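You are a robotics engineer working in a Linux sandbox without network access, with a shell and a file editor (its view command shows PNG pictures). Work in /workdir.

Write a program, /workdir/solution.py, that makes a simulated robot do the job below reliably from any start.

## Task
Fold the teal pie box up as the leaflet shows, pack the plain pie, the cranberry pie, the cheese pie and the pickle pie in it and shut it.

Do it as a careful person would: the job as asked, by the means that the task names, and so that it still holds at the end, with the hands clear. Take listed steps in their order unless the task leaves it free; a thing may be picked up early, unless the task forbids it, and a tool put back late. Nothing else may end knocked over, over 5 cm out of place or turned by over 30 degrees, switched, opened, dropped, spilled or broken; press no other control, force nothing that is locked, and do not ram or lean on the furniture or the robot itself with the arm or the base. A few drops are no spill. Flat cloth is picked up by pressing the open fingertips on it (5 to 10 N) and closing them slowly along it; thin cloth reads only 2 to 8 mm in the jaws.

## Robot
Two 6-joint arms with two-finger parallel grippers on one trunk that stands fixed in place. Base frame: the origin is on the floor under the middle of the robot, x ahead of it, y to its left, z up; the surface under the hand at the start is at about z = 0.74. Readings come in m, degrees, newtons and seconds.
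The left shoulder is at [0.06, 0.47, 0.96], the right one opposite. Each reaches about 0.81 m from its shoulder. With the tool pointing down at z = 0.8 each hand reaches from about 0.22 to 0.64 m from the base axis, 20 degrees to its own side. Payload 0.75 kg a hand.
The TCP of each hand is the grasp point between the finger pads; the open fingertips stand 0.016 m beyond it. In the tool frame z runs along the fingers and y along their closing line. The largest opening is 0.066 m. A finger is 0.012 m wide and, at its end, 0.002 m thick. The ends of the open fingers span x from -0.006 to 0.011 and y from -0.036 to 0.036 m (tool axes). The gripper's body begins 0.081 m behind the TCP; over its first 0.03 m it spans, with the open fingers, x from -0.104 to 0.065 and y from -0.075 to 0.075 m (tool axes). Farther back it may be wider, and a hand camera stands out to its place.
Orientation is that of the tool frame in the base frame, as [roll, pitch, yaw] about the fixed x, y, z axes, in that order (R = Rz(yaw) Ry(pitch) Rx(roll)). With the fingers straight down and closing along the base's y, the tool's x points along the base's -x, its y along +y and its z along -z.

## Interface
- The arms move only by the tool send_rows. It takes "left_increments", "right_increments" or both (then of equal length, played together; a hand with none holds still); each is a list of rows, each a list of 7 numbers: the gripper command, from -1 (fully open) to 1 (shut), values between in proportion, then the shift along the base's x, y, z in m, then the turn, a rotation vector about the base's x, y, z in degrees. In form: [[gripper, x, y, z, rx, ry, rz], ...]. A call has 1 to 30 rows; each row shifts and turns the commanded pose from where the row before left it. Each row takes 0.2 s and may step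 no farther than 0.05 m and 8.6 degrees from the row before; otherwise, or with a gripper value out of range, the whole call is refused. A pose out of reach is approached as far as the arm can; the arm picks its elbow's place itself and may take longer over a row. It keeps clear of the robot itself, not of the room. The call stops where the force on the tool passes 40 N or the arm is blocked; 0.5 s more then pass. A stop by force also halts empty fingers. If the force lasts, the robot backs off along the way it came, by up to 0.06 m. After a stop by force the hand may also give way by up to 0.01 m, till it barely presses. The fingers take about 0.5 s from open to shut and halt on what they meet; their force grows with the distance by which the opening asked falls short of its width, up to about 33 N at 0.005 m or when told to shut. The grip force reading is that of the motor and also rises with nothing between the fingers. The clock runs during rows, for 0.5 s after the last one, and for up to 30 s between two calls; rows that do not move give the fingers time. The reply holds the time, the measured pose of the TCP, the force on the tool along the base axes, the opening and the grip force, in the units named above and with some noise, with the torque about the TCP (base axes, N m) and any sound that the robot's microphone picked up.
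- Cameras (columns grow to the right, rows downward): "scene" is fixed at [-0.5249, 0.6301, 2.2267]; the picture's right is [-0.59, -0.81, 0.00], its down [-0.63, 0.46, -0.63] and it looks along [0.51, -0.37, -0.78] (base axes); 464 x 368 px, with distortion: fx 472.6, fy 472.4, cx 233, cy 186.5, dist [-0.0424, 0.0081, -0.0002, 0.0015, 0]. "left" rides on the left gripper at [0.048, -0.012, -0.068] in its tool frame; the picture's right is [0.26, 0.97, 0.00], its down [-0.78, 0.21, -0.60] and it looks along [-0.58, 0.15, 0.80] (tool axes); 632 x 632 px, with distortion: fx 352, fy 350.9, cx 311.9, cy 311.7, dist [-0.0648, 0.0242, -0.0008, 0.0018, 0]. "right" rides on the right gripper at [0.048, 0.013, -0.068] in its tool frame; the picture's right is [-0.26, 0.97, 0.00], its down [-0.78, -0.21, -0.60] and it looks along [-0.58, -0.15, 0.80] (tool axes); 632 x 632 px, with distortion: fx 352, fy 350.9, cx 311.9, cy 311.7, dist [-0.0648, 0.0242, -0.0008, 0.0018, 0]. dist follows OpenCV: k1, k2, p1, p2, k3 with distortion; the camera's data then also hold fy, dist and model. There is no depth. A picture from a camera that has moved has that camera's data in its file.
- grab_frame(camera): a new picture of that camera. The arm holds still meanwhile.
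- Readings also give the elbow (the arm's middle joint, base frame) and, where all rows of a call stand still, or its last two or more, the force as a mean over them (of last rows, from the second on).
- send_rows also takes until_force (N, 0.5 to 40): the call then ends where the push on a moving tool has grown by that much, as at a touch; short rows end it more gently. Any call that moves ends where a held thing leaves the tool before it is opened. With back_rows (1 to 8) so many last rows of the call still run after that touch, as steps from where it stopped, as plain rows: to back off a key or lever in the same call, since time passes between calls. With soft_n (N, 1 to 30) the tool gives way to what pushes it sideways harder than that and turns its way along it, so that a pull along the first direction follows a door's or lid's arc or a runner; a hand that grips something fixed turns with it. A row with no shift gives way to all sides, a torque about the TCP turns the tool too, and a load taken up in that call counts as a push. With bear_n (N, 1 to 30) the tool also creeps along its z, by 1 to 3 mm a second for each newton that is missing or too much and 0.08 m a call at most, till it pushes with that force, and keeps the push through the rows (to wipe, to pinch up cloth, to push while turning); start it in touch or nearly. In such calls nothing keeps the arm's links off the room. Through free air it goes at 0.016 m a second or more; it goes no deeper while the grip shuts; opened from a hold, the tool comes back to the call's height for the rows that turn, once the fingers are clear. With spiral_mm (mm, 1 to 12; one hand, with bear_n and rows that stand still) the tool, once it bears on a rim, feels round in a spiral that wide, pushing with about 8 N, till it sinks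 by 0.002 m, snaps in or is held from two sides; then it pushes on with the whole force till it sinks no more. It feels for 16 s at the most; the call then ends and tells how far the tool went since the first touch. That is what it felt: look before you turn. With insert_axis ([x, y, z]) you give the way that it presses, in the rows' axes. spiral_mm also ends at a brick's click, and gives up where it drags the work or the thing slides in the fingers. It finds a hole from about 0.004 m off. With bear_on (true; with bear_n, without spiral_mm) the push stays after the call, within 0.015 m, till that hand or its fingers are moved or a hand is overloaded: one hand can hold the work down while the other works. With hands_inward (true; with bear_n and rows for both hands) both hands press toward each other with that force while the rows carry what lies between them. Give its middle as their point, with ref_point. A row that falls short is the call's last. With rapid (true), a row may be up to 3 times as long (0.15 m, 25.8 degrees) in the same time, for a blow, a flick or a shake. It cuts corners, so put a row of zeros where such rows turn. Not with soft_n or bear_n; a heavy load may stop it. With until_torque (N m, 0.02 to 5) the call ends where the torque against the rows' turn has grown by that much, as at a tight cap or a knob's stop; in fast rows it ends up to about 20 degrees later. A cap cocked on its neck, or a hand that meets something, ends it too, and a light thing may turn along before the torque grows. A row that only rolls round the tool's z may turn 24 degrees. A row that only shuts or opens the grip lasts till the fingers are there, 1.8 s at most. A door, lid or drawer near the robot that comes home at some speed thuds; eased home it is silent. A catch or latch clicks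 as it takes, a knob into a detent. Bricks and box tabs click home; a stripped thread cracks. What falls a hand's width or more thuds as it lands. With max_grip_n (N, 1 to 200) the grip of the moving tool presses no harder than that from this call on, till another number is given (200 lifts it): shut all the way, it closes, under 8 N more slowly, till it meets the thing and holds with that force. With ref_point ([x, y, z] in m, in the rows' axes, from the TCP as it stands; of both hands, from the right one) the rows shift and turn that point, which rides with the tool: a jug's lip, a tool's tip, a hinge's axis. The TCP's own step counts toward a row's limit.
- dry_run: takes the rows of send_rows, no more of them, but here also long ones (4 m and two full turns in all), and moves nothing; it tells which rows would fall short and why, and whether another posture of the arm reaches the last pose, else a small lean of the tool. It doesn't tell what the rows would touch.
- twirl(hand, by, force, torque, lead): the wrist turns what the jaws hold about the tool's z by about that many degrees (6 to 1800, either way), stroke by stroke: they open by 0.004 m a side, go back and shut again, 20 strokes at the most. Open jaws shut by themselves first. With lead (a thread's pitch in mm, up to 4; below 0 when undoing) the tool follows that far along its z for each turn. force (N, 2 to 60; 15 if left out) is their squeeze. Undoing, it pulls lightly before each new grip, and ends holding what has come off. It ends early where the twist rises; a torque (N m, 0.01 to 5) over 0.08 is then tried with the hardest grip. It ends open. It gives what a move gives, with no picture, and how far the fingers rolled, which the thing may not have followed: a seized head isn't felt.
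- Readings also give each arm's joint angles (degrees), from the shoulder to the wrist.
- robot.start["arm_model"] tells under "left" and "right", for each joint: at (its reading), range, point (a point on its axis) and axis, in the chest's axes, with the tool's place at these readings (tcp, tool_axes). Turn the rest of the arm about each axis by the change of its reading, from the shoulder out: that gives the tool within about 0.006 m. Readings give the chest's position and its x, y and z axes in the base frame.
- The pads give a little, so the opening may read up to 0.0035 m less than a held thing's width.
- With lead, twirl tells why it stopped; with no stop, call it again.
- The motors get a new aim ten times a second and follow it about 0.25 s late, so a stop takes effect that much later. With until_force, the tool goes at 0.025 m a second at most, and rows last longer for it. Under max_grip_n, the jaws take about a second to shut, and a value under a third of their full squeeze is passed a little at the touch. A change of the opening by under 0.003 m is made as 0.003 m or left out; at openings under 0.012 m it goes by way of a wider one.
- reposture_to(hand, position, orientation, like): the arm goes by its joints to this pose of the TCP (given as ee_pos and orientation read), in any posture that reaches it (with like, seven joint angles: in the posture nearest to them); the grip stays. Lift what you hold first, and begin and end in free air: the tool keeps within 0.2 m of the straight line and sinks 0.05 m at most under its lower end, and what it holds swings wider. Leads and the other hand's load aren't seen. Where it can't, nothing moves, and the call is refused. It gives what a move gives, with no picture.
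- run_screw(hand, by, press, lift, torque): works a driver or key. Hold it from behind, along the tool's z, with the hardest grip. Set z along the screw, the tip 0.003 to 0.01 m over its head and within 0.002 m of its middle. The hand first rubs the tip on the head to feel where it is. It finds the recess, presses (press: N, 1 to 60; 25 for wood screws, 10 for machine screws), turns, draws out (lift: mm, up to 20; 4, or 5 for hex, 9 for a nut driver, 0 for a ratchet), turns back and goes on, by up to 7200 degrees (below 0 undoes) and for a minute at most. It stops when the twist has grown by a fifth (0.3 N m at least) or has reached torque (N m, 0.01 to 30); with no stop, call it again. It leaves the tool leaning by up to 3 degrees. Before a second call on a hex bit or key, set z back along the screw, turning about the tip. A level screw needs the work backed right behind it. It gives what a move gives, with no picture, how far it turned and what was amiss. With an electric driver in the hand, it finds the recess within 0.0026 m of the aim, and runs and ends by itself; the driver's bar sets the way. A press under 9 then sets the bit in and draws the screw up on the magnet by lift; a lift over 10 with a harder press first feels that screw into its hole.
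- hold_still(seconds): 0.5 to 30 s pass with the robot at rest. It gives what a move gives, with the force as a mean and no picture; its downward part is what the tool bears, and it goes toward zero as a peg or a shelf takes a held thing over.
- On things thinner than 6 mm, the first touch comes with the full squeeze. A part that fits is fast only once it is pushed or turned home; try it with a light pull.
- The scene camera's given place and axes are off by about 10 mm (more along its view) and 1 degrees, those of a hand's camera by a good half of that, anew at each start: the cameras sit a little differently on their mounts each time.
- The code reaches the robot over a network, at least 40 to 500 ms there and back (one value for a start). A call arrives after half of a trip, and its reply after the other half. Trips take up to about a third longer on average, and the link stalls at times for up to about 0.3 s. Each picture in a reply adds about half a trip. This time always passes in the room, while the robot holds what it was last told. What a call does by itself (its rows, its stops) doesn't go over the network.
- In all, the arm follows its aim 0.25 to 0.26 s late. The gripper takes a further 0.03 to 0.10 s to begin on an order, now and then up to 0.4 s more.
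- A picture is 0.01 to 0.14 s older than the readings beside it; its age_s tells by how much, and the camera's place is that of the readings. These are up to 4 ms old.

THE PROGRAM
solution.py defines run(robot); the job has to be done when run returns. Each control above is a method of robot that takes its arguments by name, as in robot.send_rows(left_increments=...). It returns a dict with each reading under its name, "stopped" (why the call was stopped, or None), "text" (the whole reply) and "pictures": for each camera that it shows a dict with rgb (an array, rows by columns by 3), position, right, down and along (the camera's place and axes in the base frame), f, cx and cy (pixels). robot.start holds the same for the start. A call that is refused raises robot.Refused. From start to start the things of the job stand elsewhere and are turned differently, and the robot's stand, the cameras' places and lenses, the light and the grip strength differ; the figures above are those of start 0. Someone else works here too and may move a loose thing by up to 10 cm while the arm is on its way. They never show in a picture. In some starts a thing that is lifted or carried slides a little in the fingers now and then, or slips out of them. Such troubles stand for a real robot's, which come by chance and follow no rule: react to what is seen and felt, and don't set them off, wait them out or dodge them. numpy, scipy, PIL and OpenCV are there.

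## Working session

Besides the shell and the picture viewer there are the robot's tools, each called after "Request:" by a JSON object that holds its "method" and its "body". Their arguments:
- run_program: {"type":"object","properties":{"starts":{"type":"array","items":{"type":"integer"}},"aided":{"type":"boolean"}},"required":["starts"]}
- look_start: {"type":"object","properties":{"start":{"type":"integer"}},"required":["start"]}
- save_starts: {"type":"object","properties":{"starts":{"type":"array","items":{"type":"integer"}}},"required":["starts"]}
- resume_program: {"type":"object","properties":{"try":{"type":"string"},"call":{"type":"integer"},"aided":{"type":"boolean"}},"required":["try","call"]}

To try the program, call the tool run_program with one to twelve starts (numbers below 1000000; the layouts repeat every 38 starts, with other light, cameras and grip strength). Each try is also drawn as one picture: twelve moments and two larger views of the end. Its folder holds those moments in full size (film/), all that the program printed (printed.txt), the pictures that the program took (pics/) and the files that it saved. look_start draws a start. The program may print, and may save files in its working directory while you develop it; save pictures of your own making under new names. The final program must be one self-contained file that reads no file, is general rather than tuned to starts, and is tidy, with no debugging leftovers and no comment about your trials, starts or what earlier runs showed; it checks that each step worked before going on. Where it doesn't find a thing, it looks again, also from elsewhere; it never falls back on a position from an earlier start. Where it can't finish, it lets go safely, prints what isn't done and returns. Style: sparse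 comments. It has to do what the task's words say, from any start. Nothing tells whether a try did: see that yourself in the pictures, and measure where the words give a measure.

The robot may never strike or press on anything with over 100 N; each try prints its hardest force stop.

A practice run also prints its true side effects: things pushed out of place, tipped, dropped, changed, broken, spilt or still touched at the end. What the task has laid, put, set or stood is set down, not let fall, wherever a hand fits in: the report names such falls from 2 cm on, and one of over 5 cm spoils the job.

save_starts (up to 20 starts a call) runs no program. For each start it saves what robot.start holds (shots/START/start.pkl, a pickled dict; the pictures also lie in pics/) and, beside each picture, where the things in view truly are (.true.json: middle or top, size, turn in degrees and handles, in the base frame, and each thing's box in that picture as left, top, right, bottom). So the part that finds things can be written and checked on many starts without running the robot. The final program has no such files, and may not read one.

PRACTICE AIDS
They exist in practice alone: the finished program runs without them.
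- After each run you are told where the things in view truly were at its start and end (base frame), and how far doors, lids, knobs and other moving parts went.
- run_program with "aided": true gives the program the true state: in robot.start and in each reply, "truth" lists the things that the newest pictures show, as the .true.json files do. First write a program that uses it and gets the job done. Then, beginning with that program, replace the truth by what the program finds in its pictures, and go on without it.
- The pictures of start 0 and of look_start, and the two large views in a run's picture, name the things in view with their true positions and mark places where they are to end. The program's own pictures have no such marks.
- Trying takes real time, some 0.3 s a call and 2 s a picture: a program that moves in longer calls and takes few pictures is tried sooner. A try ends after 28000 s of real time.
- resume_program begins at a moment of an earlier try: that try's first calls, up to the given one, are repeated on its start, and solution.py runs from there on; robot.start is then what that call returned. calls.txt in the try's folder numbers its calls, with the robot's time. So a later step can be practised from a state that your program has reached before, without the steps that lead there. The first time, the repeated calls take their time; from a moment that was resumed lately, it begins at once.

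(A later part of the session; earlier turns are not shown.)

```bash
cd /workdir && cat src/50_survey.py src/55_watch.py
```

```text
# ---------------------------------------------------------------- getting about

PARK = vec(0, -25, 108, 0, 80, 0)
ORIENTATIONS = np.array([aim(slant(heading, tilt), vec(cos(spin), sin(spin), 0)) for tilt in range(0, 57, 7)
                         for heading in np.linspace(0, 360, 1 + int(45 * sin(tilt)), endpoint=False)
                         for spin in range(0, 360, 12)])
SIGHT = unit(vec(-0.3, 0, 0.95))  # the middle of what a hand's camera sees past its fingers, in the tool frame


class Cell(Rig):
    """The arms and what they know of the room."""

    def __init__(self, robot):
        super().__init__(robot)
        self.random = np.random.default_rng(0)
        self.box, self.things, self.pies, self.table_edge = None, [], {}, 0.0

    @property
    def fixtures(self):
        return [PLATFORM] + self.things + [pie_block(top) for top in self.pies.values()]

    def other(self, hand):
        return HANDS[hand == "left"]

    def clearance(self, hand, Q, opening=None, blocks=None, partner=None, table=True):
        """For each set of joint readings, the least gap to the room, the carton and the other arm."""
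        arm, mate = self[hand], self[self.other(hand)]
        Q = np.atleast_2d(Q)
        opening = arm.grip if opening is None else opening
        P, radius = body(hand, Q + arm.error_at(Q[len(Q) // 2]), opening)
        blocks = self.fixtures + panel_blocks(self.box) if blocks is None else blocks
        q = mate.aimed if partner is None else partner
        others, other_radius = body(mate.hand, q + mate.error_at(q), mate.grip)
        gap = np.minimum(gap_to_blocks(P[:, 2:], radius[2:], blocks), P[:, 2:, 2] - radius[2:] - table * TABLE).min(1)
        return np.min([gap, gap_between(P, radius, others[0], other_radius).min(1) - 15, gap_to_self(hand, Q, opening)], 0)

    def route(self, hand, goal, margin=25.0):
        """Stations in joint space that lead to the goal in free air."""
        start = self[hand].aimed
        ends = self.clearance(hand, [start, goal])
        tcp = chains(hand, [start, goal])[:, 6, :3, 3]

        def free(a, b):
            Q = np.linspace(a, b, int(np.abs(b - a).max() / 1.5) + 3)
            away = np.linalg.norm(chains(hand, Q)[:, 6, None, :3, 3] - tcp, axis=-1)
            need = np.minimum(margin, (ends - 2 + 0.15 * away).min(1))
            return all((self.clearance(hand, Q[k::3]) >= need[k::3]).all() for k in range(3))

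        if free(start, goal):
            return [goal]
        arm = self[hand]
        trees = [[(start, [start])], [(goal, [goal])]]
        for attempt in range(400):
            grown, rest = trees[attempt % 2], trees[1 - attempt % 2]
            q, path = grown[self.random.integers(len(grown))]
            lift = self.random.normal([0, 0, 50], [20, 20, 30] if attempt < 40 else 50)
            if attempt < 12 or self.random.random() < 0.6:
                new = arm.joints_for(pose(lift) @ arm.pose_at(q) @ pose(-Z * self.random.uniform(0, 60)), q)
            else:
                new = q + (PARK - q) * self.random.random(6) * 0.6
            if joint_margin(new) < min(1, joint_margin(q)) or not free(q, new):
                continue
            grown.append((new, path + [new]))
            for q, tail in sorted(rest, key=lambda node: np.abs(node[0] - new).max())[:2]:
                if free(new, q):
                    path = (path + [new] + tail[::-1])[::-1 if attempt % 2 else 1]
                    stations, i = [], 0
                    while i < len(path) - 1:
                        i = next((j for j in range(len(path) - 1, i + 1, -1) if free(path[i], path[j])), i + 1)
                        stations.append(path[i])
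                    return stations
        raise Astray(f"no free way for the {hand} arm")

    def home_in(self, hand, within=2.5, **options):
        """In free air: closes what gap is left to the hand's goal."""
        arm = self[hand]
        goal = arm.aimed
        for _ in range(3):
            if np.linalg.norm(arm.lag) < within:
                break
            arm.recount()
            self.play({hand: self.swing(hand, [goal])}, **options)

    def go(self, hand, goal, grip=None, margin=25.0):
        self.play({hand: self.swing(hand, self.route(hand, goal, margin), grip)})
        self.home_in(hand)

    def park(self, hand):
        self.go(hand, PARK)

    def vantages(self, hand, target, distance, cost, count=1, margin=35.0):
        """Joint angles from which the hand's camera sees a point, best first by cost(lines of sight) and by the way there."""
        arm, mate, R = self[hand], self[self.other(hand)], ORIENTATIONS
        sights = R @ SIGHT
        eyes = target - sights * distance
        Q = inverses(hand, poses(eyes - R @ arm.mount[:3, 3], R)) - arm.errors[:6]
        costs = cost(sights) + (np.abs(Q - arm.aimed) * [1.3, 1.3, 1, 0.7, 0.8, 0.5]).max(1) / 100
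        order = np.argsort(costs)
        order = order[(ease(Q) > 8)[order]]
        others, radius = body(mate.hand, mate.aimed, mate.grip)
        found = []
        for chunk in np.array_split(order, len(order) // 60 + 1)[:25]:
            if len(chunk) == 0 or len(found) >= count:
                break
            line = eyes[chunk, None] + sights[chunk, None] * np.linspace(0, distance - 40, 8)[:, None]
            free = (self.clearance(hand, Q[chunk], MAX_OPEN) > margin) & (gap_between(line, 0, others[0], radius).min(1) > 15)
            for i in chunk[free]:
                if all(sights[i] @ sights[j] < 0.95 for j in found):
                    found.append(i)
        return list(Q[found[:count]])

    def look_at(self, hand, target, distance, sight=-Z):
        """A picture of a point, seen as nearly along a line of sight as the arm can; None if it cannot."""
        for q in self.vantages(hand, target, distance, lambda sights: 12 * (1 - sights @ unit(sight))):
            self.go(hand, q, MAX_OPEN)
            return self.look(hand)
        return None

    def viewpoints(self, hand, count):
        """Joint angles from which the hand's camera sees the blank, chosen to tell the most about the arm's errors."""
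        arm, options = self[hand], []
        outward = atan(*(self.box.T[:3, 3] - SHOULDER[hand])[1::-1])
        for _ in range(4000):
            spin = self.random.uniform(-180, 180)
            R = aim(slant(outward + self.random.normal(0, 70), self.random.uniform(0, 55)), vec(cos(spin), sin(spin), 0))
            sight = R @ SIGHT
            target = self.box.at(self.random.uniform(-50, 50), self.random.uniform(-90, 130), 0)
            T = pose(target - sight * self.random.uniform(190, 330) - R @ arm.mount[:3, 3], R)
            q = inverse(hand, T)
            if sight[2] < -0.6 and joint_margin(q) > 8 and abs(q[5]) < 140 and abs(q[3]) < 80 and q[4] > 20:
                options.append(q)
            if len(options) >= 150:
                break
        options = np.array(options).reshape(-1, 6)
        options = list(options[self.clearance(hand, options, partner=PARK) > 55])
        effects = []
        for q in options:
            J = np.radians(jacobian(hand, q)) / vec(1, 1, 1, 0.004, 0.004, 0.004)[:, None]
            effects.append(np.c_[J, J[:, 1:5] * gravity_torque(hand, q)])
        cov, chosen = np.diag(ARM_SD ** 2), []
        for _ in range(count):
            gains = [cov @ E.T @ np.linalg.solve(E @ cov @ E.T + np.eye(6), E @ cov) for E in effects]
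            weights = sum(E[:3].T @ E[:3] for E in effects)
            best = int(np.argmax([np.trace(G @ weights) * all(q is not p for p in chosen) for G, q in zip(gains, options)]))
            cov = cov - gains[best]
            chosen.append(options[best])
        tour = [arm.aimed]
        while chosen:
            tour.append(chosen.pop(int(np.argmin([np.abs(q - tour[-1]).max() for q in chosen]))))
        return tour[1:]

    def calibrate(self):
        """Finds the blank and, from pictures of it, the errors of both arms. False if it was not made out well enough."""
        first = {name: self.look(name) for name in ("scene", *HANDS)}
        guess = blank_guesses(sum(table_map(v) for v in first.values()), np.arange(-180, 180, 4.0), 1)[0]
        self.box = Carton(*guess[1:])
        self.things = [block(np.eye(4), (500, -700, 0), (900, 700, 1000))]
        sightings, mounts = [], {}
        for hand in HANDS:
            views = [first[hand]]
            for q in self.viewpoints(hand, 6):
                self.go(hand, q, MAX_OPEN, margin=45)
                views.append(self.look(hand))
                seen = sight_blank(views[-1], self.box.yaw + np.arange(-12, 13, 4.0))
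                if seen:
                    relative, _, info = seen
                    sightings.append((hand, self[hand].joints, relative, info["cov"][-6:, -6:]))
            mounts[hand] = fit_mount(hand, views)
            self.go(hand, PARK, margin=45)
        if any(sum(s[0] == hand for s in sightings) < 4 for hand in HANDS):
            return False
        arms, self.box, misses = solve_arms(sightings, mounts, self.box)
        for hand, (errors, mount) in arms.items():
            self[hand].errors, self[hand].mount = errors, mounted(hand, mount)
        self.table_edge = self.box.outline()[:, 0].min()
        return (misses > 12).sum() <= 1

    def seek_leaflet(self):
        """The leaflet's stand as obstacles; a wall behind the blank if it is not made out."""
        views = [self.look("scene")]
        views[0].T = fit_carton(views, self.box, (12.0, 1.2), (0.01, 0.01), reaches=(16, 10, 6, 4, 3, 3))[1][0]
        for hand in HANDS:
            target = self.box.T[:3, 3] + vec(250, 0, 120)
            views += filter(None, [self.look_at(hand, target, 420, vec(1, -SHOULDER[hand][1] / 2000, -0.9))])
            self.park(hand)
            foot = find_leaflet(views)
            if foot is not None:
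                return leaflet_blocks(foot)
        return leaflet_blocks(pose((self.box.outline()[:, 0].max() + 10, self.box.T[1, 3], TABLE)))

    def seek_pies(self, kinds, spots):
        """Looks round the spots until it has found the pies of the given kinds. False if it does not."""
        others = [top for kind, top in self.pies.items() if kind not in kinds]
        for spot in spots:
            hand = min(HANDS, key=lambda h: np.linalg.norm(SHOULDER[h] - spot) + 150 * (h == "left"))
            self.park(self.other(hand))
            for distance in (350, 280):
                view = self.look_at(hand, spot, distance)
                found = [f for f in find_pies(view, spot) if all(np.linalg.norm(f[0] - top) > 25 for top in others)] if view else []
                if not found:
                    break
                spot = np.mean([top for top, _ in found], 0)
            if len(found) >= len(kinds):
                pairs = linear_sum_assignment([[unlike[PIES.index(kind)] for _, unlike in found] for kind in kinds])
                self.pies |= {kinds[i]: found[j][0] for i, j in zip(*pairs)}
                return True
        return False

    def survey(self):
        if not (self.calibrate() or self.calibrate()):
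            raise Trouble("the blank was not found")
        self.things = self.seek_leaflet()
        if not self.seek_pies(PIES, [vec(x, y, PIE_TOP) for y in (-260, -420, -100, 450, 150) for x in (400, 280, 520)]):
            raise Trouble("the pies were not found")
        self.things.append(tray_block(np.array(list(self.pies.values()))))
        self.table_edge = min(self.table_edge, min(top[0] for top in self.pies.values()) - 50)
# ---------------------------------------------------------------- keeping an eye on the carton

class Watcher(Cell):
    """Follows the carton's place and shape with the hands' cameras."""

    def __init__(self, robot):
        super().__init__(robot)
        self.wary, self.fixed = True, set()

    def carton_view(self, view):
        for top in self.pies.values():
            if top[2] > PIE_TOP - 3 or np.linalg.norm((top - self.box.T[:3, 3])[:2]) < 90:
                view.hide(top + PIE_RIMS, 4)
        return view

    def observe(self, hand, view=None):
        """Corrects the carton's place from where the hand stands."""
        slack = {name: 2.5 for name, angle in self.box.angles.items() if abs(angle) > 1 and name not in self.fixed}
        box, _, info = fit_carton([self.carton_view(view or self.look(hand))], self.box, (1.0, 0.2), (8.0, 4.0), slack, WIDE_SEARCH)
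        if info["hits"] > 25 and info["share"] > 0.4:
            self.box = box
        elif info["free"] > 50 and self.wary:
            raise Astray("the carton is not where it was")

    def insight(self, hand, q, doubts):
        """How much a picture from the joint angles q would tell about each doubtful crease and about the carton's place."""
        arm, view = self[hand], copy.copy(self.last_views[hand])
        view.T, view.hidden = arm.pose_at(q) @ arm.mount, np.zeros_like(view.hidden)
        for finger in (-1, 1):
            view.hide(apply(arm.pose_at(q), finger_points(MAX_OPEN, (finger,))), 5)
        self[self.other(hand)].cover(view, False)
        frames = self.box.frames()
        P, u, n, owner, free = visible_edges(self.carton_view(view), view.T, np.array(list(frames.values())))
        told, weight = [], np.where(free, 1.0, 0.15)
        for crease in doubts:
            turn = frames[crease] @ about(vec(*PANELS[crease][1], 0), PANELS[crease][2]) @ inv(frames[crease])
            shift = ((view.project(apply(turn, P)) - u) * n).sum(1).clip(-1, 1)
            told.append((weight * shift ** 2)[owner == NAMES.index(crease)].sum())
        return np.array(told + [weight[~MOVED_BY[owner][:, [CREASES.index(c) for c in doubts]].any(1)].sum() / 10])

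    def inspect(self, hand, doubts, least=1):
        """Measures the carton from good viewpoints; doubts gives the range in which to seek the angle of each crease."""
        doubts = {crease: span for crease, span in doubts.items() if crease not in self.fixed}
        target = np.mean([self.box.point(name, *OUTLINES[NAMES.index(name)].mean(0)) for name in (*doubts, "floor")], 0)
        distance = 300 if {"lid", "flap"} & set(doubts) or not doubts else 240
        options = [(q, self.insight(hand, q, doubts))
                   for q in self.vantages(hand, target, distance, lambda sights: 3 * (sights[:, 2] + 0.8) ** 2, 12)]
        views, told, box, info = [], 0.5, self.box, {"share": 0}
        while options and len(views) < 3:
            q, gain = options.pop(int(np.argmax([np.log(told + gain).mean() - np.abs(q - self[hand].aimed).max() / 250
                                                 for q, gain in options])))
            self.go(hand, q, MAX_OPEN)
            views.append(self.carton_view(self.look(hand)))
            told = told + gain
            box, info = measure(views, self.box, doubts)
            if info["share"] < 0.5:
                box, info = max((box, info), measure(views, search_carton(views, self.box), doubts), key=lambda fit: fit[1]["hits"])
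            if len(views) >= least and info["share"] > 0.6 and \
                    all(info["crease_hits"][c] >= 8 and info["angle_sd"][c] < 2 for c in doubts):
                break
        if info["share"] < 0.45:
            raise Astray("the carton was not made out")
        self.box = box
```

```bash
cd /workdir && cat src/60_stroke.py
```

```text
# ---------------------------------------------------------------- planning strokes

# The tool's pose, its opening, the force it gives, the carton's shape and the way in which the pushed panel goes.
Stop = namedtuple("Stop", "T opening push box way", defaults=[Z])
Plan = namedtuple("Plan", "cost hand finger stops hold")  # stops(box) gives the stroke; hold is the other hand's pose on the box
Course = namedtuple("Course", "hand stops joints told cost")
HOLDS = np.array([rot(Z * spin) @ rot(Y * tilt) @ aim(-Z, X) for spin in range(0, 360, 15) for tilt in range(-36, 37, 9)])
HOLD_FORCE, DRAG_FORCE, ARMS_APART = 22.0, 12.0, 20.0


def standing(R, opening, finger, p):
    """The tool's pose with the lowest corner of a finger (or, for 0, the point between the two) at p."""
    points = finger_points(opening, (finger,) if finger else (-1, 1)) @ R.T
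    t = R @ (fingertip(opening, finger) - X * TIP_WIDTH / 2 * np.clip(5 * R[2, 0], -1, 1))
    return pose(p - vec(t[0], t[1], points[:, 2].min()), R)


def touching(box, name, u, v, R, opening, finger, gap=0.0):
    """The tool's pose with a fingertip over the point (u, v) of a panel, so that the finger just meets its outer face."""
    F = box.frames()[name]
    T = pose(apply(F, vec(u, v, 0)) - R @ fingertip(opening, finger), R)
    P = apply(inv(F) @ T, finger_points(opening, (finger,) if finger else (-1, 1), FINE_HULL))
    lines = EDGE_LINES[NAMES.index(name)]
    over = (P[:, :2] @ lines[:, :2].T + lines[:, 2] < 0.3).all(1)
    return pose(-F[:3, 2] * (P[over, 2].max(initial=0) + CARD / 2 + gap)) @ T


def shifted(T, d):
    return pose(d) @ T


def grasp_at(p, along, flip):
    """The tool's pose in the flat blank, closing across the card with its fingertips at p; finger flip is on the inner face."""
    return pose(p, np.stack([np.cross(flip * Z, along), flip * Z, along], 1)) @ pose(-fingertip(0))


def backed(stop, distance):
    return stop._replace(T=stop.T @ pose(-Z * distance))


def on_the_way(box, target):
    count = 4 + int(np.linalg.norm(rotvec(target @ inv(box.T))) / 12)
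    return [box.moved(blend(box.T, target, t)) for t in np.linspace(0, 1, count)]


def drag_stops(box, target, hold):
    """The open fingertips, pressed on the flat blank, drag it to a place."""
    way, force = on_the_way(box, target), DRAG_FORCE * (0.3 * unit((target - box.T)[:3, 3]) - Z)

    def stop(shape, height, push=NO_FORCE):
        return Stop(shifted(shape.T @ hold, Z * height), MAX_OPEN, push, shape)

    return [stop(box, 45), stop(box, 0), stop(box, 0, -Z * DRAG_FORCE)] + [stop(shape, 0, force) for shape in way] + \
        [stop(way[-1], height) for height in (0, 12, 45)]


def shove_stops(box, target, s, v, lean, flip):
    """The fingers take a standing side from above and set the carton down in a pose."""
    grasp, way = grasp_at(vec(s * 107, v, 0), rot(Z * lean) @ X * -s, flip), on_the_way(box, target)

    def stop(shape, opening, height=0.0):
        return Stop(shifted(shape.frames()["side" + SIGN[s]] @ grasp, Z * height), opening, NO_FORCE, shape)

    return [stop(box, 26, 45), stop(box, 26), stop(box, 0)] + [stop(shape, 0, 3) for shape in way] + \
        [stop(way[-1], 0), stop(way[-1], 26), stop(way[-1], 26, 45)]


def counter(push):
    """What the holding hand gives while the other one pushes."""
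    return -Z * HOLD_FORCE - 0.5 * push * [1, 1, 0]


def arms_gap(hand, Q, mate, others):
    """The least gap between two arms that go through lists of joint angles in step."""
    (P, radius), (O, _) = body(hand, Q, MAX_OPEN), body(mate, others, MAX_OPEN)
    return (np.linalg.norm(P[:, COARSE, None] - O[:, None, COARSE], axis=-1) - radius[COARSE, None] - radius[COARSE]).min()


class Planner(Watcher):
    """Chooses how the hands stand for a stroke, and plays it."""

    def __init__(self, robot):
        super().__init__(robot)
        self.holding, self.in_vain, self.last_way = {}, [], None

    def reachable(self, hand, points, cost, opening=0.0, finger=0, orientations=ORIENTATIONS):
        """(cost, orientation) for those tool orientations with which a fingertip gets to all the points."""
        R = orientations[np.isfinite(cost)]
        T = poses(np.array(points)[:, None] - R @ fingertip(opening, finger), R)
        room = ease(inverses(hand, T) - self[hand].errors[:6]).min(0)
        bulk = np.einsum("...ij,kj->...ki", T[..., :3, :3], BALL_CENTRE[ON_HAND]) + T[..., None, :3, 3]
        free = gap_to_blocks(bulk, BALL_RADIUS[ON_HAND], self.fixtures).min((0, 2)) > 5
        cost = cost[np.isfinite(cost)] + 6 / np.maximum(room, 1)
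        return [(k, r) for k, r, ok in zip(cost, R, free & (room > 2)) if ok]

    def joints_along(self, hand, stops):
        Q = inverses(hand, np.array([s.T for s in stops]))
        smooth = np.abs(np.diff(Q, axis=0)).max(initial=0) < 90
        return Q if smooth and ease(Q - self[hand].error_at(Q[len(Q) // 2])).min() > 2 else None

    def room_along(self, hand, Q, stops, touched):
        """The least gap, beyond what is needed, between the arm and all that it is not to touch on its way."""
        least, n = np.inf, len(BALLS) - 2
        for q, stop in zip(Q, stops):
            P, radius = body(hand, q, stop.opening)
            P, radius = P[0, 2:], radius[2:]
            least = min(least, gap_to_blocks(P, radius, self.fixtures).min() - 7, (P[:n, 2] - radius[:n]).min() - TABLE - 6,
                        gap_to_blocks(P[:n], radius[:n], panel_blocks(stop.box)).min() - 5,
                        gap_to_blocks(P[n:], 0, panel_blocks(stop.box, touched)).min() - 3)
            if least < 0:
                break
        return least

    def hold_options(self, hand, spots, target=None):
        """Ways to press the carton on the table with both open fingertips, best first, as (cost, pose in the box frame)."""
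        options = []
        for k, spot in spots:
            points = [self.box.at(*spot, CARD), self.box.at(*spot, 50)] + ([] if target is None else [apply(target, vec(*spot, CARD))])
            options += [(c, inv(self.box.T) @ standing(R, MAX_OPEN, 0, points[0]))
                        for c, R in self.reachable(hand, points, k + 0.3 * (1 + HOLDS[:, 2, 2]), MAX_OPEN, 0, HOLDS)]
        options.sort(key=lambda o: o[0])
        now = self.holding.get(hand)
        if now is not None:
            options[:0] = [(k / 2, now) for k, spot in spots if np.linalg.norm(apply(now, fingertip(0))[:2] - spot) < 8][:1]
        return options

    def course(self, hand, stops, touched, finger=0):
        """The true joint angles and the commands along a stroke, with a cost for how tight it is; None if it does not fit."""
        Q = self.joints_along(hand, stops)
        room = -1 if Q is None else self.room_along(hand, Q, stops, touched)
        if room < 0:
            return None
        told = self[hand].commands(Q, [s.push for s in stops], finger)
        if gap_to_self(hand, told, max(s.opening for s in stops)).min() < 7 or ease(told).min() < 0:
            return None
        return Course(hand, stops, Q, told, 2 / (room + 2) + 4 / max(ease(Q).min(), 2))

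    def fitting(self, hand, options, touched, tries):
        """Of the strokes (cost, finger, stops), best first, those that fit and differ from each other, each with its course."""
        tried = []
        for cost, finger, make in sorted(options, key=lambda o: o[0])[:8 * tries]:
            if len(tried) >= tries:
                return
            stops = make(self.box)
            T = stops[len(stops) // 2].T
            if all(np.abs((T - other)[:3] / [0.2, 0.2, 0.2, 20]).max() >= 1 for other in tried):
                course = self.course(hand, stops, touched, finger)
                if course:
                    tried.append(T)
                    again = sum((hand, finger) == way[:2] and np.linalg.norm(rotvec(stops[0].T @ way[2])) < 20 for way in self.in_vain)
                    yield Plan(cost + course.cost + 0.7 * again, hand, finger, make, None), course

    def holder_for(self, course, holds):
        """The first of the holds (costs, poses, joints, bodies) that keeps clear of the working arm and of the raised panels."""
        mate, stops = self[self.other(course.hand)], course.stops
        P, radius = body(course.hand, course.joints, MAX_OPEN)
        few = np.linspace(0, len(P) - 1, 4).astype(int)
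        raised = list({T.round(1).tobytes(): (T, half) for s in stops for T, half in panel_blocks(s.box, s.box.lying())}.values())
        costs, poses_, joints, bodies = holds
        index = np.flatnonzero(gap_between(bodies[:, BULKY], radius[BULKY], P[few][:, BULKY].reshape(-1, 3),
                                           np.tile(radius[BULKY], 4)).min(1) > ARMS_APART)
        for chunk in np.array_split(index, len(index) // 25 + 1):
            chunk = chunk[gap_between(bodies[chunk][:, COARSE], radius[COARSE], P[:, COARSE].reshape(-1, 3),
                                      np.tile(radius[COARSE], len(P))).min(1, initial=np.inf) > ARMS_APART]
            for i in chunk[gap_to_blocks(bodies[chunk], radius, raised).min(1, initial=np.inf) > 8][:4]:
                told = mate.commands(joints[[i] * len(stops[::2])], [counter(s.push) for s in stops[::2]])
                if gap_to_self(mate.hand, told, MAX_OPEN).min() > 7 and ease(told).min() > 0 and \
                        arms_gap(course.hand, course.told[::2], mate.hand, told) > 2:
                    return costs[i], poses_[i]
        return np.inf, None

    def holds(self, hand, spots):
        """The ways to hold the carton that keep clear of the room, as arrays of costs, poses, joints and bodies."""
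        found, n = self.hold_options(hand, spots), len(BALLS)
        costs, poses_ = np.array([k for k, _ in found]), [T for _, T in found]
        joints = inverses(hand, self.box.T @ np.array(poses_).reshape(-1, 4, 4)) if found else np.zeros((0, 6))
        bodies, radius = body(hand, joints, MAX_OPEN)
        fits = np.flatnonzero((gap_to_blocks(bodies[:, 2:], radius[2:], self.fixtures).min(1) > 8) &
                              ((bodies[:, :n, 2] - radius[:n]).min(1) > TABLE + 8))
        return costs[fits], [poses_[i] for i in fits], joints[fits], bodies[fits]

    def choose(self, hand, options, touched, spots=None, tries=14, beat=np.inf):
        """The best of the strokes (cost, finger, stops) that fits, with a place for the other hand to hold the carton."""
        holds, best = None, None
        for plan, course in self.fitting(hand, [o for o in options if o[0] < beat], touched, tries):
            if plan.cost - course.cost >= beat + 0.7 * len(self.in_vain):
                break
            if spots and plan.cost < beat:
                holds = holds or self.holds(self.other(hand), spots)
                extra, hold = self.holder_for(course, holds)
                plan = plan._replace(cost=plan.cost + extra, hold=hold)
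            if plan.cost < beat:
                best, beat = plan, plan.cost
        return best

    def pair(self, first, second, cost=lambda a, b: 0):
        """The best two strokes, one from each list of (plan, course), that the hands can play in step; None if there are none."""
        for (a, one), (b, other) in sorted(product(first, second), key=lambda p: p[0][0].cost + p[1][0].cost + cost(p[0][1], p[1][1]))[:60]:
            if arms_gap(a.hand, one.joints, b.hand, other.joints) > ARMS_APART and arms_gap(a.hand, one.told, b.hand, other.told) > 2:
                return a, b
        return None

    def best_of(self, groups):
        """The best plan over groups of (hand, options, touched, spots); None if there is none."""
        best = None
        for group in sorted((g for g in groups if g[1]), key=lambda g: min(o[0] for o in g[1])):
            best = self.choose(*group, beat=best.cost if best else np.inf) or best
        return best

    def let_go(self, hand):
        if self.holding.pop(hand, None) is not None:
            self.move(hand, [self[hand].T, shifted(self[hand].T, Z * 12), shifted(self[hand].T, Z * 45)], step=8)

    def arrange(self, goals):
        """Brings one or both hands to (pose, opening) through free air, getting the other arm out of the way if need be."""
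        joints = {h: self[h].joints_for(T) for h, (T, _) in goals.items()}
        order = list(goals)
        if len(order) == 2 and self.clearance(order[0], joints[order[0]], blocks=[])[0] < 25:
            order.reverse()
        for hand in order:
            mate = self.other(hand)
            if mate not in self.holding and self.clearance(hand, joints[hand], blocks=[], table=False)[0] < 4:
                self.park(mate)
            self.go(hand, joints[hand], goals[hand][1], margin=20)

    def press_down(self, hand, hold, force=HOLD_FORCE):
        T = self.box.T @ hold
        self[hand].finger = 0
        self.move(hand, [shifted(T, Z * 8), T, (T, -Z * force)], step=6)
        self.holding[hand] = hold

    def take_up(self, plan):
        """Sets the holding hand down and brings the working hand to the start of its stroke."""
        hand, mate, first = plan.hand, self.other(plan.hand), plan.stops(self.box)[0]
        self.let_go(hand)
        if plan.hold is None or plan.hold is not self.holding.get(mate):
            self.let_go(mate)
        if plan.hold is not None and mate not in self.holding:
            self.arrange({mate: (shifted(self.box.T @ plan.hold, Z * 45), MAX_OPEN), hand: (first.T, first.opening)})
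            self.observe(mate)
            self.press_down(mate, plan.hold)
        else:
            self.arrange({hand: (first.T, first.opening)})
        self[hand].finger, self.last_way = plan.finger, (hand, plan.finger, inv(first.T))

    def begin(self, plan):
        """Gets ready for a stroke, looks where the carton is and returns the stops."""
        self.take_up(plan)
        self.observe(plan.hand)
        return plan.stops(self.box)

    def stroke(self, hand, stops, step=5.0, turn=3.0, **options):
        """Plays the stops, while a holding hand pushes back."""
        track, start = [], None
        for stop in stops:
            track += self.track(hand, [(stop.T, stop.push)], stop.opening, step, turn, start)
            start = track[-1]
        tracks, mate = {hand: track}, self[self.other(hand)]
        if mate.hand in self.holding:
            tracks[mate.hand] = [(mate.aimed, mate.grip, counter(push)) for _, _, push in track]
        self.play(tracks, **options)
        if mate.hand in self.holding and np.linalg.norm(mate.lag) > 14:
            raise Astray("the holding hand slipped")

    def duet(self, stops, step=5.0, turn=3.0):
        """Plays equally long lists of stops on both hands in step."""
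        tracks = {hand: [] for hand in stops}
        for both in zip(*stops.values()):
            parts = [self.track(hand, [(stop.T, stop.push)], stop.opening, step, turn, track[-1] if track else None)
                     for (hand, track), stop in zip(tracks.items(), both)]
            count = max(map(len, parts))
            for track, part in zip(tracks.values(), parts):
                track += [part[(k * len(part)) // count] for k in range(count)]
        self.play(tracks)

    def drive(self, hand, stops, step=4.0, follow=False):
        """Pushes through the stops, aiming farther or less far as the finger lags or leads. False if it slipped off."""
        arm, extra, deeper = self[hand], 0.0, 0.0
        for stop in stops:
            across = unit(stop.push - (stop.push @ stop.way) * stop.way) * follow
            self.stroke(hand, [stop._replace(T=shifted(stop.T, extra * stop.way + deeper * across))], step=step)
            lag = arm.lag - extra * stop.way
            if lag @ stop.way < -22 or np.linalg.norm(lag) > 26:
                return False
            give = arm.give(stop.way)
            extra = np.clip(extra + 0.7 * lag @ stop.way, -give * max(stop.push @ stop.way, 0), min(7 * give + 4, 24))
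            deeper = np.clip(deeper - 0.8 * lag @ across, -4, 10)
        return True

    def pause(self, seconds):
        for part in np.diff(np.r_[np.arange(0, seconds, 30), seconds]):
            self.take(self.robot.hold_still(seconds=max(float(part), 0.5)))

    def back_off(self, hand):
        """Lets go of whatever the hand holds or touches and draws back along the fingers."""
        arm = self[hand]
        if hand in self.holding:
            self.let_go(hand)
        elif self.clearance(hand, arm.joints, arm.opening)[0] < 12:
            opening = min(arm.opening + 18, MAX_OPEN) if arm.opening > arm.grip + 1 else arm.grip
            self.stroke(hand, [Stop(arm.T, opening, NO_FORCE, None)] * 3 + [Stop(arm.T @ pose(-Z * 50), opening, NO_FORCE, None)])

    def play_plan(self, plan, peak=0, seconds=0):
        """Plays a stroke, waiting for the fingers where they open or shut, and holds the stop with the index peak."""
        stops = self.begin(plan)
        for part in (stops[:peak + 1], stops[peak + 1:]):
            batch = []
            for stop in part:
                if abs(stop.opening - (batch[-1].opening if batch else self[plan.hand].grip)) > 18:
                    self.stroke(plan.hand, batch + [stop] * 3, step=6, turn=4)
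                    batch = []
                else:
                    batch.append(stop)
            if batch:
                self.stroke(plan.hand, batch, step=6, turn=4)
            self.pause(seconds)
            seconds = 0
        self.box = stops[-1].box
        return plan.hand

    def upright_sides(self):
        return [s for s in SIGN if self.box.angles["side" + SIGN[s]] > 70]

    def leeway(self, box):
        """How far a carton lies within bounds: on the table, off the other things and, where it stands up, off the platform."""
        P = box.outline()
        return min(gap_to_blocks(P, 0, self.things + [pie_block(top) for top in self.pies.values()]).min() - 20,
                   P[P[:, 2] > TABLE + 20, 0].min(initial=np.inf) - 190, P[:, 0].min() - 60, box.T[0, 3] - self.table_edge - 50)

    def places(self, spots):
        """Poses to which the carton can be brought, those nearest to one of the spots (x, y, yaw) first."""
        here, scale = vec(*self.box.T[:2, 3], self.box.yaw), vec(35, 60, 13)
        if cos(here[2]) < 0:
            spots = [(x, -y, 180 - yaw) for x, y, yaw in spots]
        yaws = np.arange(-32, 33, 8.0) + 180 * (cos(here[2]) < 0) if self.upright_sides() else here[2:]
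        grid = lattice(np.arange(280, 501, 15.0), np.arange(-200, 261, 20.0), yaws)

        def apart(a, b):
            return np.linalg.norm(np.c_[(a - b)[:, :2], wrap((a - b)[:, 2])] / scale, axis=1)

        tried, least = here[None], min(self.leeway(self.box), 0)
        for place in grid[np.argsort(np.min([apart(grid, spot) for spot in spots], 0) + 0.1 * apart(grid, here))]:
            box = self.box.moved(Carton(*place).T)
            if apart(tried, place).min() > 0.75 and self.leeway(box) >= 0 and \
                    all(self.leeway(shape) >= least - 8 for shape in on_the_way(self.box, box.T)[1:-1]):
                tried = np.vstack([tried, place])
                yield box

    def plan_slide(self, target):
        """A plan to bring the carton to a pose: by a side if one is up, else by dragging it."""
        if self.upright_sides():
            return self.best_of([(hand, [(abs(v - 30) / 150 + (lean / 70) ** 2, 0, lambda box, how=(s, v, lean, flip): shove_stops(box, target, *how))
                                         for v in (30, 0, -30, 55) for lean in range(-48, 49, 12) for flip in (-1, 1)], ["side" + SIGN[s]], None, 9)
                                 for s in self.upright_sides() for hand in HANDS])
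        spots = [(abs(x) / 150 + abs(y - 45) / 150, vec(x, y)) for x in (-30, 0, 30) for y in (45, 0, 80, -45)]
        return self.best_of([(hand, [(k, 0, lambda box, hold=hold: drag_stops(box, target, hold)) for k, hold in self.hold_options(hand, spots, target)],
                              self.box.lying(), None, 8) for hand in HANDS])

    def slide_box(self, target):
        """Brings the carton to a pose. False if neither hand can."""
        plan = self.plan_slide(target)
        if plan:
            for hand in HANDS:
                self.let_go(hand)
            self.park(self.other(plan.hand))
            self.inspect(self.play_plan(plan), {})
        return plan is not None

    def situate(self, planner, spots, good):
        """A plan for a stroke. Where the best one costs more than good, the carton is first brought to a better place."""
        plan = planner()
        for slack in (0.35, 0.8, np.inf):
            if plan and plan.cost < good + slack:
                return plan
            here, better, bar = self.box, [], plan.cost - 0.35 if plan else np.inf
            for count, self.box in enumerate(list(islice(self.places(spots), 30))):
                trial = planner()
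                if trial and trial.cost < bar:
                    better, bar = [self.box.T] + better, trial.cost
                if min(bar, plan.cost if plan else np.inf) < good + 0.08 * count:
                    break
            self.box = here
            if not any(map(self.slide_box, better)):
                break
            plan = planner()
        if plan is None:
            raise Astray("no way to reach the carton")
        return plan
```

```bash
cd /workdir && cat src/70_fold.py src/75_lid.py
```

```text
# ---------------------------------------------------------------- folding

HOOK_OPENING = 44.0
LOCKED = {"front": 89.5, "ridge": 81.5, "inner": 98.0} | {name + n: 90.0 for name in ("side", "fear") for n in SIGN.values()}
CREASE_LENGTH = {name: 40.0 if "ear" in name else 160.0 if name[:4] in ("wing", "flap") else 176.0 for name in CREASES}

# A free edge by which a crease is folded: its panel, the way to the crease, places along it with the spots for the
# holding hand, and how far the creases in between give under the load.
Edge = namedtuple("Edge", "crease panel inward places flex")


def rest_after(peak):
    return max(0.6 * (peak - 15), 0.7 * peak - 18, 0)


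def side_edge(s):
    return Edge("side" + SIGN[s], "side" + SIGN[s], -s * X, [
        (vec(s * 131.85, y), [(abs(dx - 25) / 60 + (abs(v - y) / 60) ** 2, vec(-s * dx, v))
                              for dx in (10, 40) for v in range(-75, 76, 25) if abs(v - y) <= 80]) for y in (-60, 0, 60)], {})


def floor_spots(*ys):
    return [(abs(x) / 80 + k / 10, vec(x, y)) for k, y in enumerate(ys) for x in (-25, 0, 25)]


def front_edge(flex):
    return Edge("front", "inner", Y, [(vec(0, -185.3), floor_spots(30, 0, 55))], {"ridge": flex, "inner": flex})


def lid_edge(crease, flex):
    return Edge(crease, "flap", -Y, [(vec(x, 346.2), floor_spots(0, -25, 25, -45)) for x in (0, -30, 30)], flex)


def loaded(box, edge, angle, load=1.0):
    """The carton with an edge's crease at an angle and the creases in between bent by a share of the full load."""
    return box.bent({edge.crease: angle} | {c: box.angles[c] + k * min(load, 1) for c, k in edge.flex.items()})


def pad_cost(box, inward, finger, lean_wanted):
    """How well each tool orientation turns a finger's pad to an edge, leaning back from it like a spatula."""
    pad = -finger * ORIENTATIONS[:, :, 1]
    lean = np.degrees(np.arcsin(pad[:, 2]))
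    askew = np.degrees(np.arccos(np.clip(unit(pad[:, :2]) @ box.way(*inward)[:2], -1, 1)))
    roll = np.degrees(np.arcsin(np.abs(ORIENTATIONS[:, 2, 0])))
    cost = ((lean - lean_wanted) / 16) ** 2 + (askew / 22) ** 2 + (roll / 45) ** 2
    return np.where((lean > 7) & (lean < lean_wanted + 14) & (askew < 26), cost, np.inf)


def nip_cost(box, inward, finger):
    """The lowest corner of the fingertip has to meet the edge first: a higher one slips over it."""
    corner = -np.sign(ORIENTATIONS[:, 2:, 0]) * ORIENTATIONS[:, :, 0] * TIP_WIDTH
    ahead = corner @ box.way(*inward)
    return np.where((ahead > 0.9) & (corner[:, 2] < -0.9), pad_cost(box, inward, finger, 14) + ((ahead - 1.8) / 4) ** 2, np.inf)


def hook_cost(box, inward, finger):
    return pad_cost(box, inward, finger, 25)


def crease_force(box, crease, p, bend=60.0):
    """The force at p that holds a crease bent so far beyond its rest."""
    F = box.frames()[crease]
    way = np.cross(F[:3, :3] @ PANELS[crease][2], p - apply(F, vec(*PANELS[crease][1], 0)))
    return way / (way @ way) * CREASE_LENGTH[crease] * np.clip(bend / 36, 0, 1.15)


def nip_stops(box, edge, place, R, finger, top, preload):
    """A fingertip presses on the cut edge of a flat panel and takes it up by friction."""
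    inward, start = box.way(*edge.inward), box.angles[edge.crease]
    p = box.point(edge.panel, *place, -CARD / 2)
    gap = max(p[2] - TABLE, 0)
    under, down = min(gap, 7) * (0.25 * inward - Z), -Z * (gap < 7)

    def stop(p, push=NO_FORCE, shape=box, way=Z):
        return Stop(standing(R, HOOK_OPENING, finger, p + under), HOOK_OPENING, push, shape, way)

    stops = [stop(p - inward * 11 + Z * 36), stop(p - inward * 7), stop(p - inward * 7, 3 * down), stop(p, inward + 2 * down),
             stop(p, inward * preload + 2 * down)]
    for angle in np.linspace(start, top, 8)[1:]:
        shape = loaded(box, edge, angle, (angle - start) / 20)
        p = shape.point(edge.panel, *place, -CARD / 2)
        lift = crease_force(shape, edge.crease, p, 2.4 * (angle - start))
        chord = unit(np.cross(box.way(*PANELS[edge.crease][2]), lift))
        stops.append(stop(p, chord * preload + lift, shape, unit(lift)))
    after = box.bent({c: max(rest_after(shape.angles[c]), box.angles[c]) for c in (edge.crease, *edge.flex)})
    return stops + [stop(p, NO_FORCE, shape), stop(p - inward * 20 + Z * 12, NO_FORCE, after)]


def hooked(box, edge, place, R, finger, gap=0.0, depth=13.0):
    """The tool's pose with a finger reaching round a panel's free edge to its outer face."""
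    F = box.frames()[edge.panel][:3, :3]
    pad = -finger * R[:, 1]
    share = pad @ F[:, 2] if pad @ F @ edge.inward > 0 else 1.0
    for d in np.arange(depth, -1, -0.7):
        T = touching(box, edge.panel, *(place + edge.inward[:2] * d * share), R, HOOK_OPENING, finger)
        if apply(T, finger_points(HOOK_OPENING))[:, 2].min() > TABLE - 0.3:
            break
    return shifted(T, -box.way(*edge.inward) * gap)


def hook_stops(box, edge, place, R, finger, peak, depth=13.0):
    """A finger gets behind a panel that stands ajar and folds it to the peak angle. The last four stops let it go."""
    start, pad = box.angles[edge.crease], -finger * R[:, 1]
    up = unit(np.cross(pad, box.way(*PANELS[edge.crease][2])))
    up *= np.sign(up[2])
    first, gap = hooked(box, edge, place, R, finger, 7, depth), box.point(edge.panel, *place)[2] - TABLE - 2.5
    down = -3 * Z * (gap < depth)
    stops = [Stop(shifted(first, up * (depth + 20)), HOOK_OPENING, NO_FORCE, box), Stop(first, HOOK_OPENING, down, box)]
    for angle in np.r_[start, start + 5, np.linspace(start + 12, peak, int((peak - start) / 14) + 1)]:
        shape = loaded(box, edge, angle, (angle - start) / 12)
        F = shape.frames()[edge.panel][:3, :3]
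        along = F @ edge.inward
        T = hooked(shape, edge, place, R, finger, depth=np.interp(-pad @ along, [-0.55, 0], [min(gap, depth), depth]))
        force = crease_force(shape, edge.crease, apply(T, fingertip(HOOK_OPENING, finger)), (angle - start + 3) * (1 + (start < 25)))
        force += unit(force) * np.clip(0.5 * (angle - 132), 0, 7) * edge.crease.startswith("side")
        slope = np.clip(1.2 * (pad @ along) / max(pad @ unit(force), 0.05), 0, 2.0)
        push = force + along * (np.linalg.norm(force) + 0.5) * slope + down * (angle == start)
        stops.append(Stop(T, HOOK_OPENING, push, shape, unit(force)))
    rest = rest_after(peak)
    for angle, load in (((2 * peak + rest) / 3, 0.5), ((peak + 2 * rest) / 3, 0.2), (rest, 0)):
        shape = loaded(box, edge, angle, load)
        T = hooked(shape, edge, place, R, finger, 6 * (angle == rest), depth)
        stops.append(Stop(T, HOOK_OPENING, load * crease_force(shape, edge.crease, apply(T, fingertip(HOOK_OPENING, finger))), shape))
    return stops + [Stop(shifted(stops[-1].T, up * (depth + 25)), HOOK_OPENING, NO_FORCE, shape)]


def ear_spot(ear, reach=40.0, height=15.0):
    return (1 if ear[-1] == "+" else -1) * (86.5 + height), (1 if ear[0] == "b" else -1) * (88.3 + reach)


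def ear_cost(box, ear, finger):
    """The fingertip has to meet an ear first: a push high up tips the side in and jams the ear on the floor."""
    ribs = np.array([(x, finger * y, -1) for x in (0.206, -0.362) for y in (0, 0.425)])
    normals = np.array([box.bent({ear: a}).frames()[ear][:3, 2] for a in (0, 35)])
    overhang = np.einsum("nij,rj,ki->nrk", ORIENTATIONS, ribs, normals).max((1, 2))
    facing = -finger * ORIENTATIONS[:, :, 1] @ normals[0]
    tilt = np.degrees(np.arccos(-ORIENTATIONS[:, 2, 2]))
    return np.where((overhang < 0.06) & (facing > 0.6) & (tilt < 43), (tilt / 40) ** 2 + 4 * np.maximum(overhang + 0.05, 0), np.inf)


def ear_stops(box, ear, R, finger, peak):
    """A finger sweeps an ear round its upright crease."""
    start, rest = box.angles[ear], rest_after(peak)
    up = unit(Z - R[:, 2])

    def stop(angle, load, gap=0.0, lift=0.0):
        shape = box.bent({ear: angle})
        push = load * crease_force(shape, ear, shape.point(ear, *ear_spot(ear)))
        return Stop(shifted(touching(shape, ear, *ear_spot(ear), R, HOOK_OPENING, finger, gap), up * lift), HOOK_OPENING, push, shape)

    return [stop(start, 0, 12, 50), stop(start, 0, 12)] + [stop(a, a > start) for a in np.linspace(start, peak, 9)] + \
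        [stop((2 * peak + rest) / 3, 0.5), stop((peak + 2 * rest) / 3, 0), stop(rest, 0, 7), stop(rest, 0, 7, 50)]


def roll_stops(box, u, roll, finger, lean):
    """One finger rolls the inner wall over the front wall; the other backs the front wall up, and the two squeeze low down."""
    start, rolled = min(box.angles["front"], 80), box.angles["ridge"] + box.angles["inner"]
    astride = rolled > 65

    def stop(front, total, load=1.0, gap=0.0, lift=0.0):
        ridge = np.interp(total, [0, rolled, max(rolled + 40, 115), 180], [0, box.angles["ridge"], 70, 90])
        shape = box.bent({"front": front, "ridge": ridge, "inner": total - ridge})
        tilt = np.interp(total, [100, 165], [lean, 0])
        R = box.T[:3, :3] @ rot(X * (tilt + (90 - front) * astride)) @ rot(Y * roll) @ aim(-Z, -finger * X)
        T = touching(shape, "inner", u, -143.5 - np.interp(total, [40, 90], [27, 32]), R, 0, finger, gap)
        height = apply(inv(shape.frames()["front"]) @ T, fingertip(0))[2]
        opening = np.clip((height + CARD / 2 + 1) / cos(tilt) + gap, 42 * (total < 90 and not astride), 62)
        T = shifted(T, lift * (-R[:, 2] if astride else Z)) @ pose(-Y * finger * opening / 2)
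        force = load * crease_force(shape, "front" if front < 90 else "inner", apply(T, fingertip(opening, finger)))
        return Stop(T, opening, force * [0, 0, 1] if total > 100 and front == 90 else force, shape)

    def squeeze(y, z, opening):
        R = box.T[:3, :3] @ rot(Y * roll) @ aim(-Z, -finger * X)
        return Stop(pose(box.at(u, y, z) - R @ fingertip(0), R), opening, NO_FORCE, box.bent(LOCKED))

    last = [squeeze(*s) for s in ((-81, 12, 25), (-84, 10, 18), (-88, 11, 0), (-88, 11, 24), (-88, 65, 24))]
    if rolled > 150 and start == 80:
        return [squeeze(-81, 65, 36), squeeze(-81, 20, 34)] + last
    rolled = min(rolled, 130)
    return [stop(start, rolled, 0, 8, 42), stop(start, rolled, 0, 8)] + \
        [stop(a, rolled + 13 * (a - start) / (90 - start), (a - start) / (90 - start)) for a in np.linspace(start, 89.9, 4)] + \
        [stop(90, total) for total in np.linspace(min(rolled + 28, 144), 147, 10 - int(rolled / 18))] + last


class Folder(Planner):
    def plan_edge(self, edge, stops, angles, cost, **how):
        """The best plan, over places, hands and fingers, for a stroke on a free edge."""
        groups, turn = [], self.box.T[:3, :3].T
        for (place, spots), hand in product(edge.places, HANDS):
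            points = [loaded(self.box, edge, a, a != angles[0]).point(edge.panel, *place) for a in angles]
            options = [(k, finger, lambda box, R=turn @ R, finger=finger, place=place: stops(box, edge, place, box.T[:3, :3] @ R, finger, **how))
                       for finger in (1, -1) for k, R in self.reachable(hand, points, cost(self.box, edge.inward, finger), HOOK_OPENING, finger)]
            groups.append((hand, options, [edge.panel, edge.crease], spots))
        return self.best_of(groups)

    def plan_nip(self, edge, top, preload):
        return self.plan_edge(edge, nip_stops, (0, top), nip_cost, top=top, preload=preload)

    def plan_hook(self, edge, peak):
        start = self.box.angles[edge.crease]
        return self.plan_edge(edge, hook_stops, (start, (start + peak) / 2, peak), hook_cost, peak=peak)

    def plan_ear(self, ear, peak):
        turn, end = self.box.T[:3, :3].T, np.sign(ear_spot(ear)[1])
        points = [self.box.bent({ear: a}).point(ear, *ear_spot(ear)) for a in (0, 70, peak)]
        spots = floor_spots(-end * 20, -end * 50) + (floor_spots(90) if end < 0 else [])
        return self.best_of([(hand, [(k, finger, lambda box, R=turn @ R, finger=finger: ear_stops(box, ear, box.T[:3, :3] @ R, finger, peak))
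                                     for finger in (1, -1) for k, R in self.reachable(
                                         hand, points, ear_cost(self.box, ear, finger), HOOK_OPENING, finger)], [ear], spots)
                             for hand in HANDS])

    def plan_roll(self):
        options = [((roll / 30) ** 2 + abs(u) / 30 + abs(lean - 22) / 20, finger, lambda box, how=(u, roll, finger, lean): roll_stops(box, *how))
                   for u in (0, -20, 20) for roll in range(-40, 41, 10) for finger in (1, -1) for lean in (22, 12)]
        return self.best_of([(hand, options, ["front", "ridge", "inner"], floor_spots(50, 25, 75)) for hand in HANDS])

    def nip(self, plan):
        stops = self.begin(plan)
        for part in (stops[1:3], stops[3:4], stops[4:5]):
            self.stroke(plan.hand, part, step=3.5)
        if self.drive(plan.hand, stops[5:-2], step=3, follow=True):
            self.stroke(plan.hand, stops[-2:])
            self.box = stops[-1].box
        return plan.hand

    def hook(self, plan, seconds):
        stops = self.begin(plan)
        self.stroke(plan.hand, stops[1:2])
        if self.drive(plan.hand, stops[2:-4] + stops[-5:-4]):
            self.pause(seconds)
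            self.stroke(plan.hand, stops[-4:], step=7)
            self.box = stops[-1].box
        return plan.hand

    def sweep(self, plan, seconds):
        stops = self.begin(plan)
        self.stroke(plan.hand, stops[:-4])
        self.pause(seconds)
        self.stroke(plan.hand, stops[-4:], step=7)
        self.box = stops[-1].box
        return plan.hand

    def roll(self, plan):
        """Rolls the inner wall in and squeezes it till its tabs click home or the double wall is as thin as it gets."""
        stops, arm, self.heard = self.begin(plan), self[plan.hand], ""
        self.stroke(plan.hand, stops[:2])
        for stop in stops[2:-3]:
            self.stroke(plan.hand, [stop], step=3)
            if arm.lag[2] < (-7 if stop.push.any() else -13):
                self.stroke(plan.hand, [Stop(shifted(arm.T, self.box.way(0, -y, z)), 46, NO_FORCE, None)
                                        for y, z in ((0, 0), (10, 25), (30, 55))])
                return plan.hand
        for attempt in range(3):
            self.stroke(plan.hand, stops[-4:-3] * 4 * (attempt > 0) + [stops[-3]._replace(push=-Z * 4 * attempt)] * 14)
            if "click" in self.heard or 7 < arm.opening < 9.2:
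                self.fixed = {"ridge", "inner"}
                break
        self.stroke(plan.hand, stops[-2:-1] * 4 + stops[-1:])
        self.box = stops[-1].box
        return plan.hand
# ---------------------------------------------------------------- the lid

# For each panel that hangs on the lid: the way out from its crease, and points on the crease with the side to reach them from.
HEMS = {"wing" + SIGN[s]: (s * X, [(vec(s * 82.1, y, 0), s) for y in (279, 270)]) for s in SIGN} | {
    "flap": (Y, [(vec(x, 309.6, 0), side) for x in (0, -35, 35) for side in (1, -1)])}
HEM_WIDTH = 36.6


def raise_stops(box, u, lean, flip, bend, pull):
    """The fingers take the lid by its flap and pull on it as they swing it up, which brings the back wall along."""
    grasp = grasp_at(vec(u, 322, 0), rot(Z * lean) @ -Y, flip)

    def stop(back, lid, opening=0, force=0.0):
        shape = box.bent({"back": back, "lid": lid, "flap": np.interp(back + lid, [80, 118], [0, -bend])})
        return Stop(shape.frames()["flap"] @ grasp, opening, shape.frames()["lid"][:3, :3] @ vec(0, force, 0.12 * force), shape)

    back, lid = box.angles["back"], box.angles["lid"]
    lifted = stop(back, max(lid, 36 - back), 44)
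    first = lifted._replace(T=shifted(lifted.T, box.point("flap", u, 322) - lifted.box.point("flap", u, 322)), box=box)
    last = stop(46, lid + 6, 26)
    return [backed(first, 45), first, lifted, lifted._replace(opening=0)] + \
        [stop(b, 28, force=pull) for b in np.linspace(back + 8, 90, 8)] + \
        [stop(76, 22, force=pull / 2), stop(62, 18), stop(46, lid + 6), last, backed(last, 45)]


def bend_stops(box, panel, point, lean, flip, lower, peak):
    """The fingers take a wing or the flap by its faces and turn it in, laying the lid back by a share meanwhile."""
    out = HEMS[panel][0]
    grasp = grasp_at(point + out * 19, rot(Z * lean) @ -out, flip)
    start, rest = box.angles[panel], rest_after(peak)

    def stop(angle, opening=0):
        keep = 1 - lower * np.clip((angle - start) / (peak - start), 0, 1)
        shape = box.bent({panel: angle, "back": box.angles["back"] * keep, "lid": box.angles["lid"] * keep})
        return Stop(shape.frames()[panel] @ grasp, opening, NO_FORCE, shape)

    return [backed(stop(start, 36), 42), stop(start, 36)] + [stop(a) for a in np.linspace(start, peak, 9)] + \
        [stop(a) for a in np.linspace(peak, rest, 4)[1:]] + [stop(rest, 22), backed(stop(rest, 22), 42)]


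def clamp_stops(box, panel, point, lean, flip, most, peak, reach=29.0):
    """One finger on the back of the lid and one on a standing wing or flap squeeze the corner between them flat."""
    out, F = HEMS[panel][0], box.frames()["lid"]
    start = box.angles[panel]

    def stop(angle, force=0.0, above=0.0, behind=0.0):
        tip = min(90 - angle / 2, most)
        turn = rot(np.cross(Z, out) * tip)
        R = turn @ grasp_at(point, rot(Z * lean) @ -out, flip)[:3, :3]
        p = point + out * (reach * cos(angle) + CARD / 2 * sin(angle)) + Z * (reach * sin(angle) - CARD / 2 * cos(angle))
        width = (p[2] + CARD / 2) / cos(tip) + behind + np.interp(angle, [95, 125], [3, -1.5])
        p = p + np.sign(R[:, 0] @ turn @ out) * R[:, 0] * TIP_WIDTH / 2 + turn @ Z * (above - width) / 2
        return Stop(F @ pose(p, R) @ pose(-fingertip(0)), min(width + above, MAX_OPEN), F[:3, :3] @ -out * force, box.bent({panel: angle}))

    first, last = stop(start, 0, 11, 5), stop(peak, 0, 38, 6)._replace(box=box.bent({panel: rest_after(peak)}))
    return [backed(first, 55), first] + \
        [stop(a, np.interp(a, [start, start + 15, 115, 135], [0, 3, 3, 0])) for a in np.linspace(start, peak, 12)] + [last, backed(last, 60)]


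class LidFolder(Folder):
    def plan_raise(self, pull):
        options = [(abs(u) / 40 + (lean / 45) ** 2 + bend / 40, 0, lambda box, how=(u, lean, flip, bend): raise_stops(box, *how, pull))
                   for u in (0, -25, 25) for lean in range(-45, 46, 15) for flip in (-1, 1) for bend in (0, 15, 30)]
        return self.best_of([(hand, options, ["flap"], floor_spots(10, -10, -30), 30) for hand in HANDS])

    def plan_bend(self, panel, peak):
        lowers = (0, 0.4, 0.8) if panel == "flap" else (0,)
        options = [((lean / 130) ** 2 + lower + i / 10, 0, lambda box, how=(point, side * lean, flip, lower): bend_stops(box, panel, *how, peak))
                   for i, (point, side) in enumerate(HEMS[panel][1]) for lean in range(0, 76, 5) for flip in (-1, 1) for lower in lowers]
        return self.best_of([(hand, options, [panel], floor_spots(10, -10, -30), 30) for hand in HANDS])

    def plan_clamp(self, panel, peak):
        options = [((lean / 130) ** 2 + i / 10 + (50 - most) / 30, 0, lambda box, how=(point, side * lean, flip, most): clamp_stops(box, panel, *how, peak))
                   for i, (point, side) in enumerate(HEMS[panel][1]) for lean in range(0, 71, 10) for flip in (-1, 1) for most in (50, 40, 30)]
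        return self.best_of([(hand, options, [panel, "lid"] + ["flap"], floor_spots(10, -10, -30), 30) for hand in HANDS])
```

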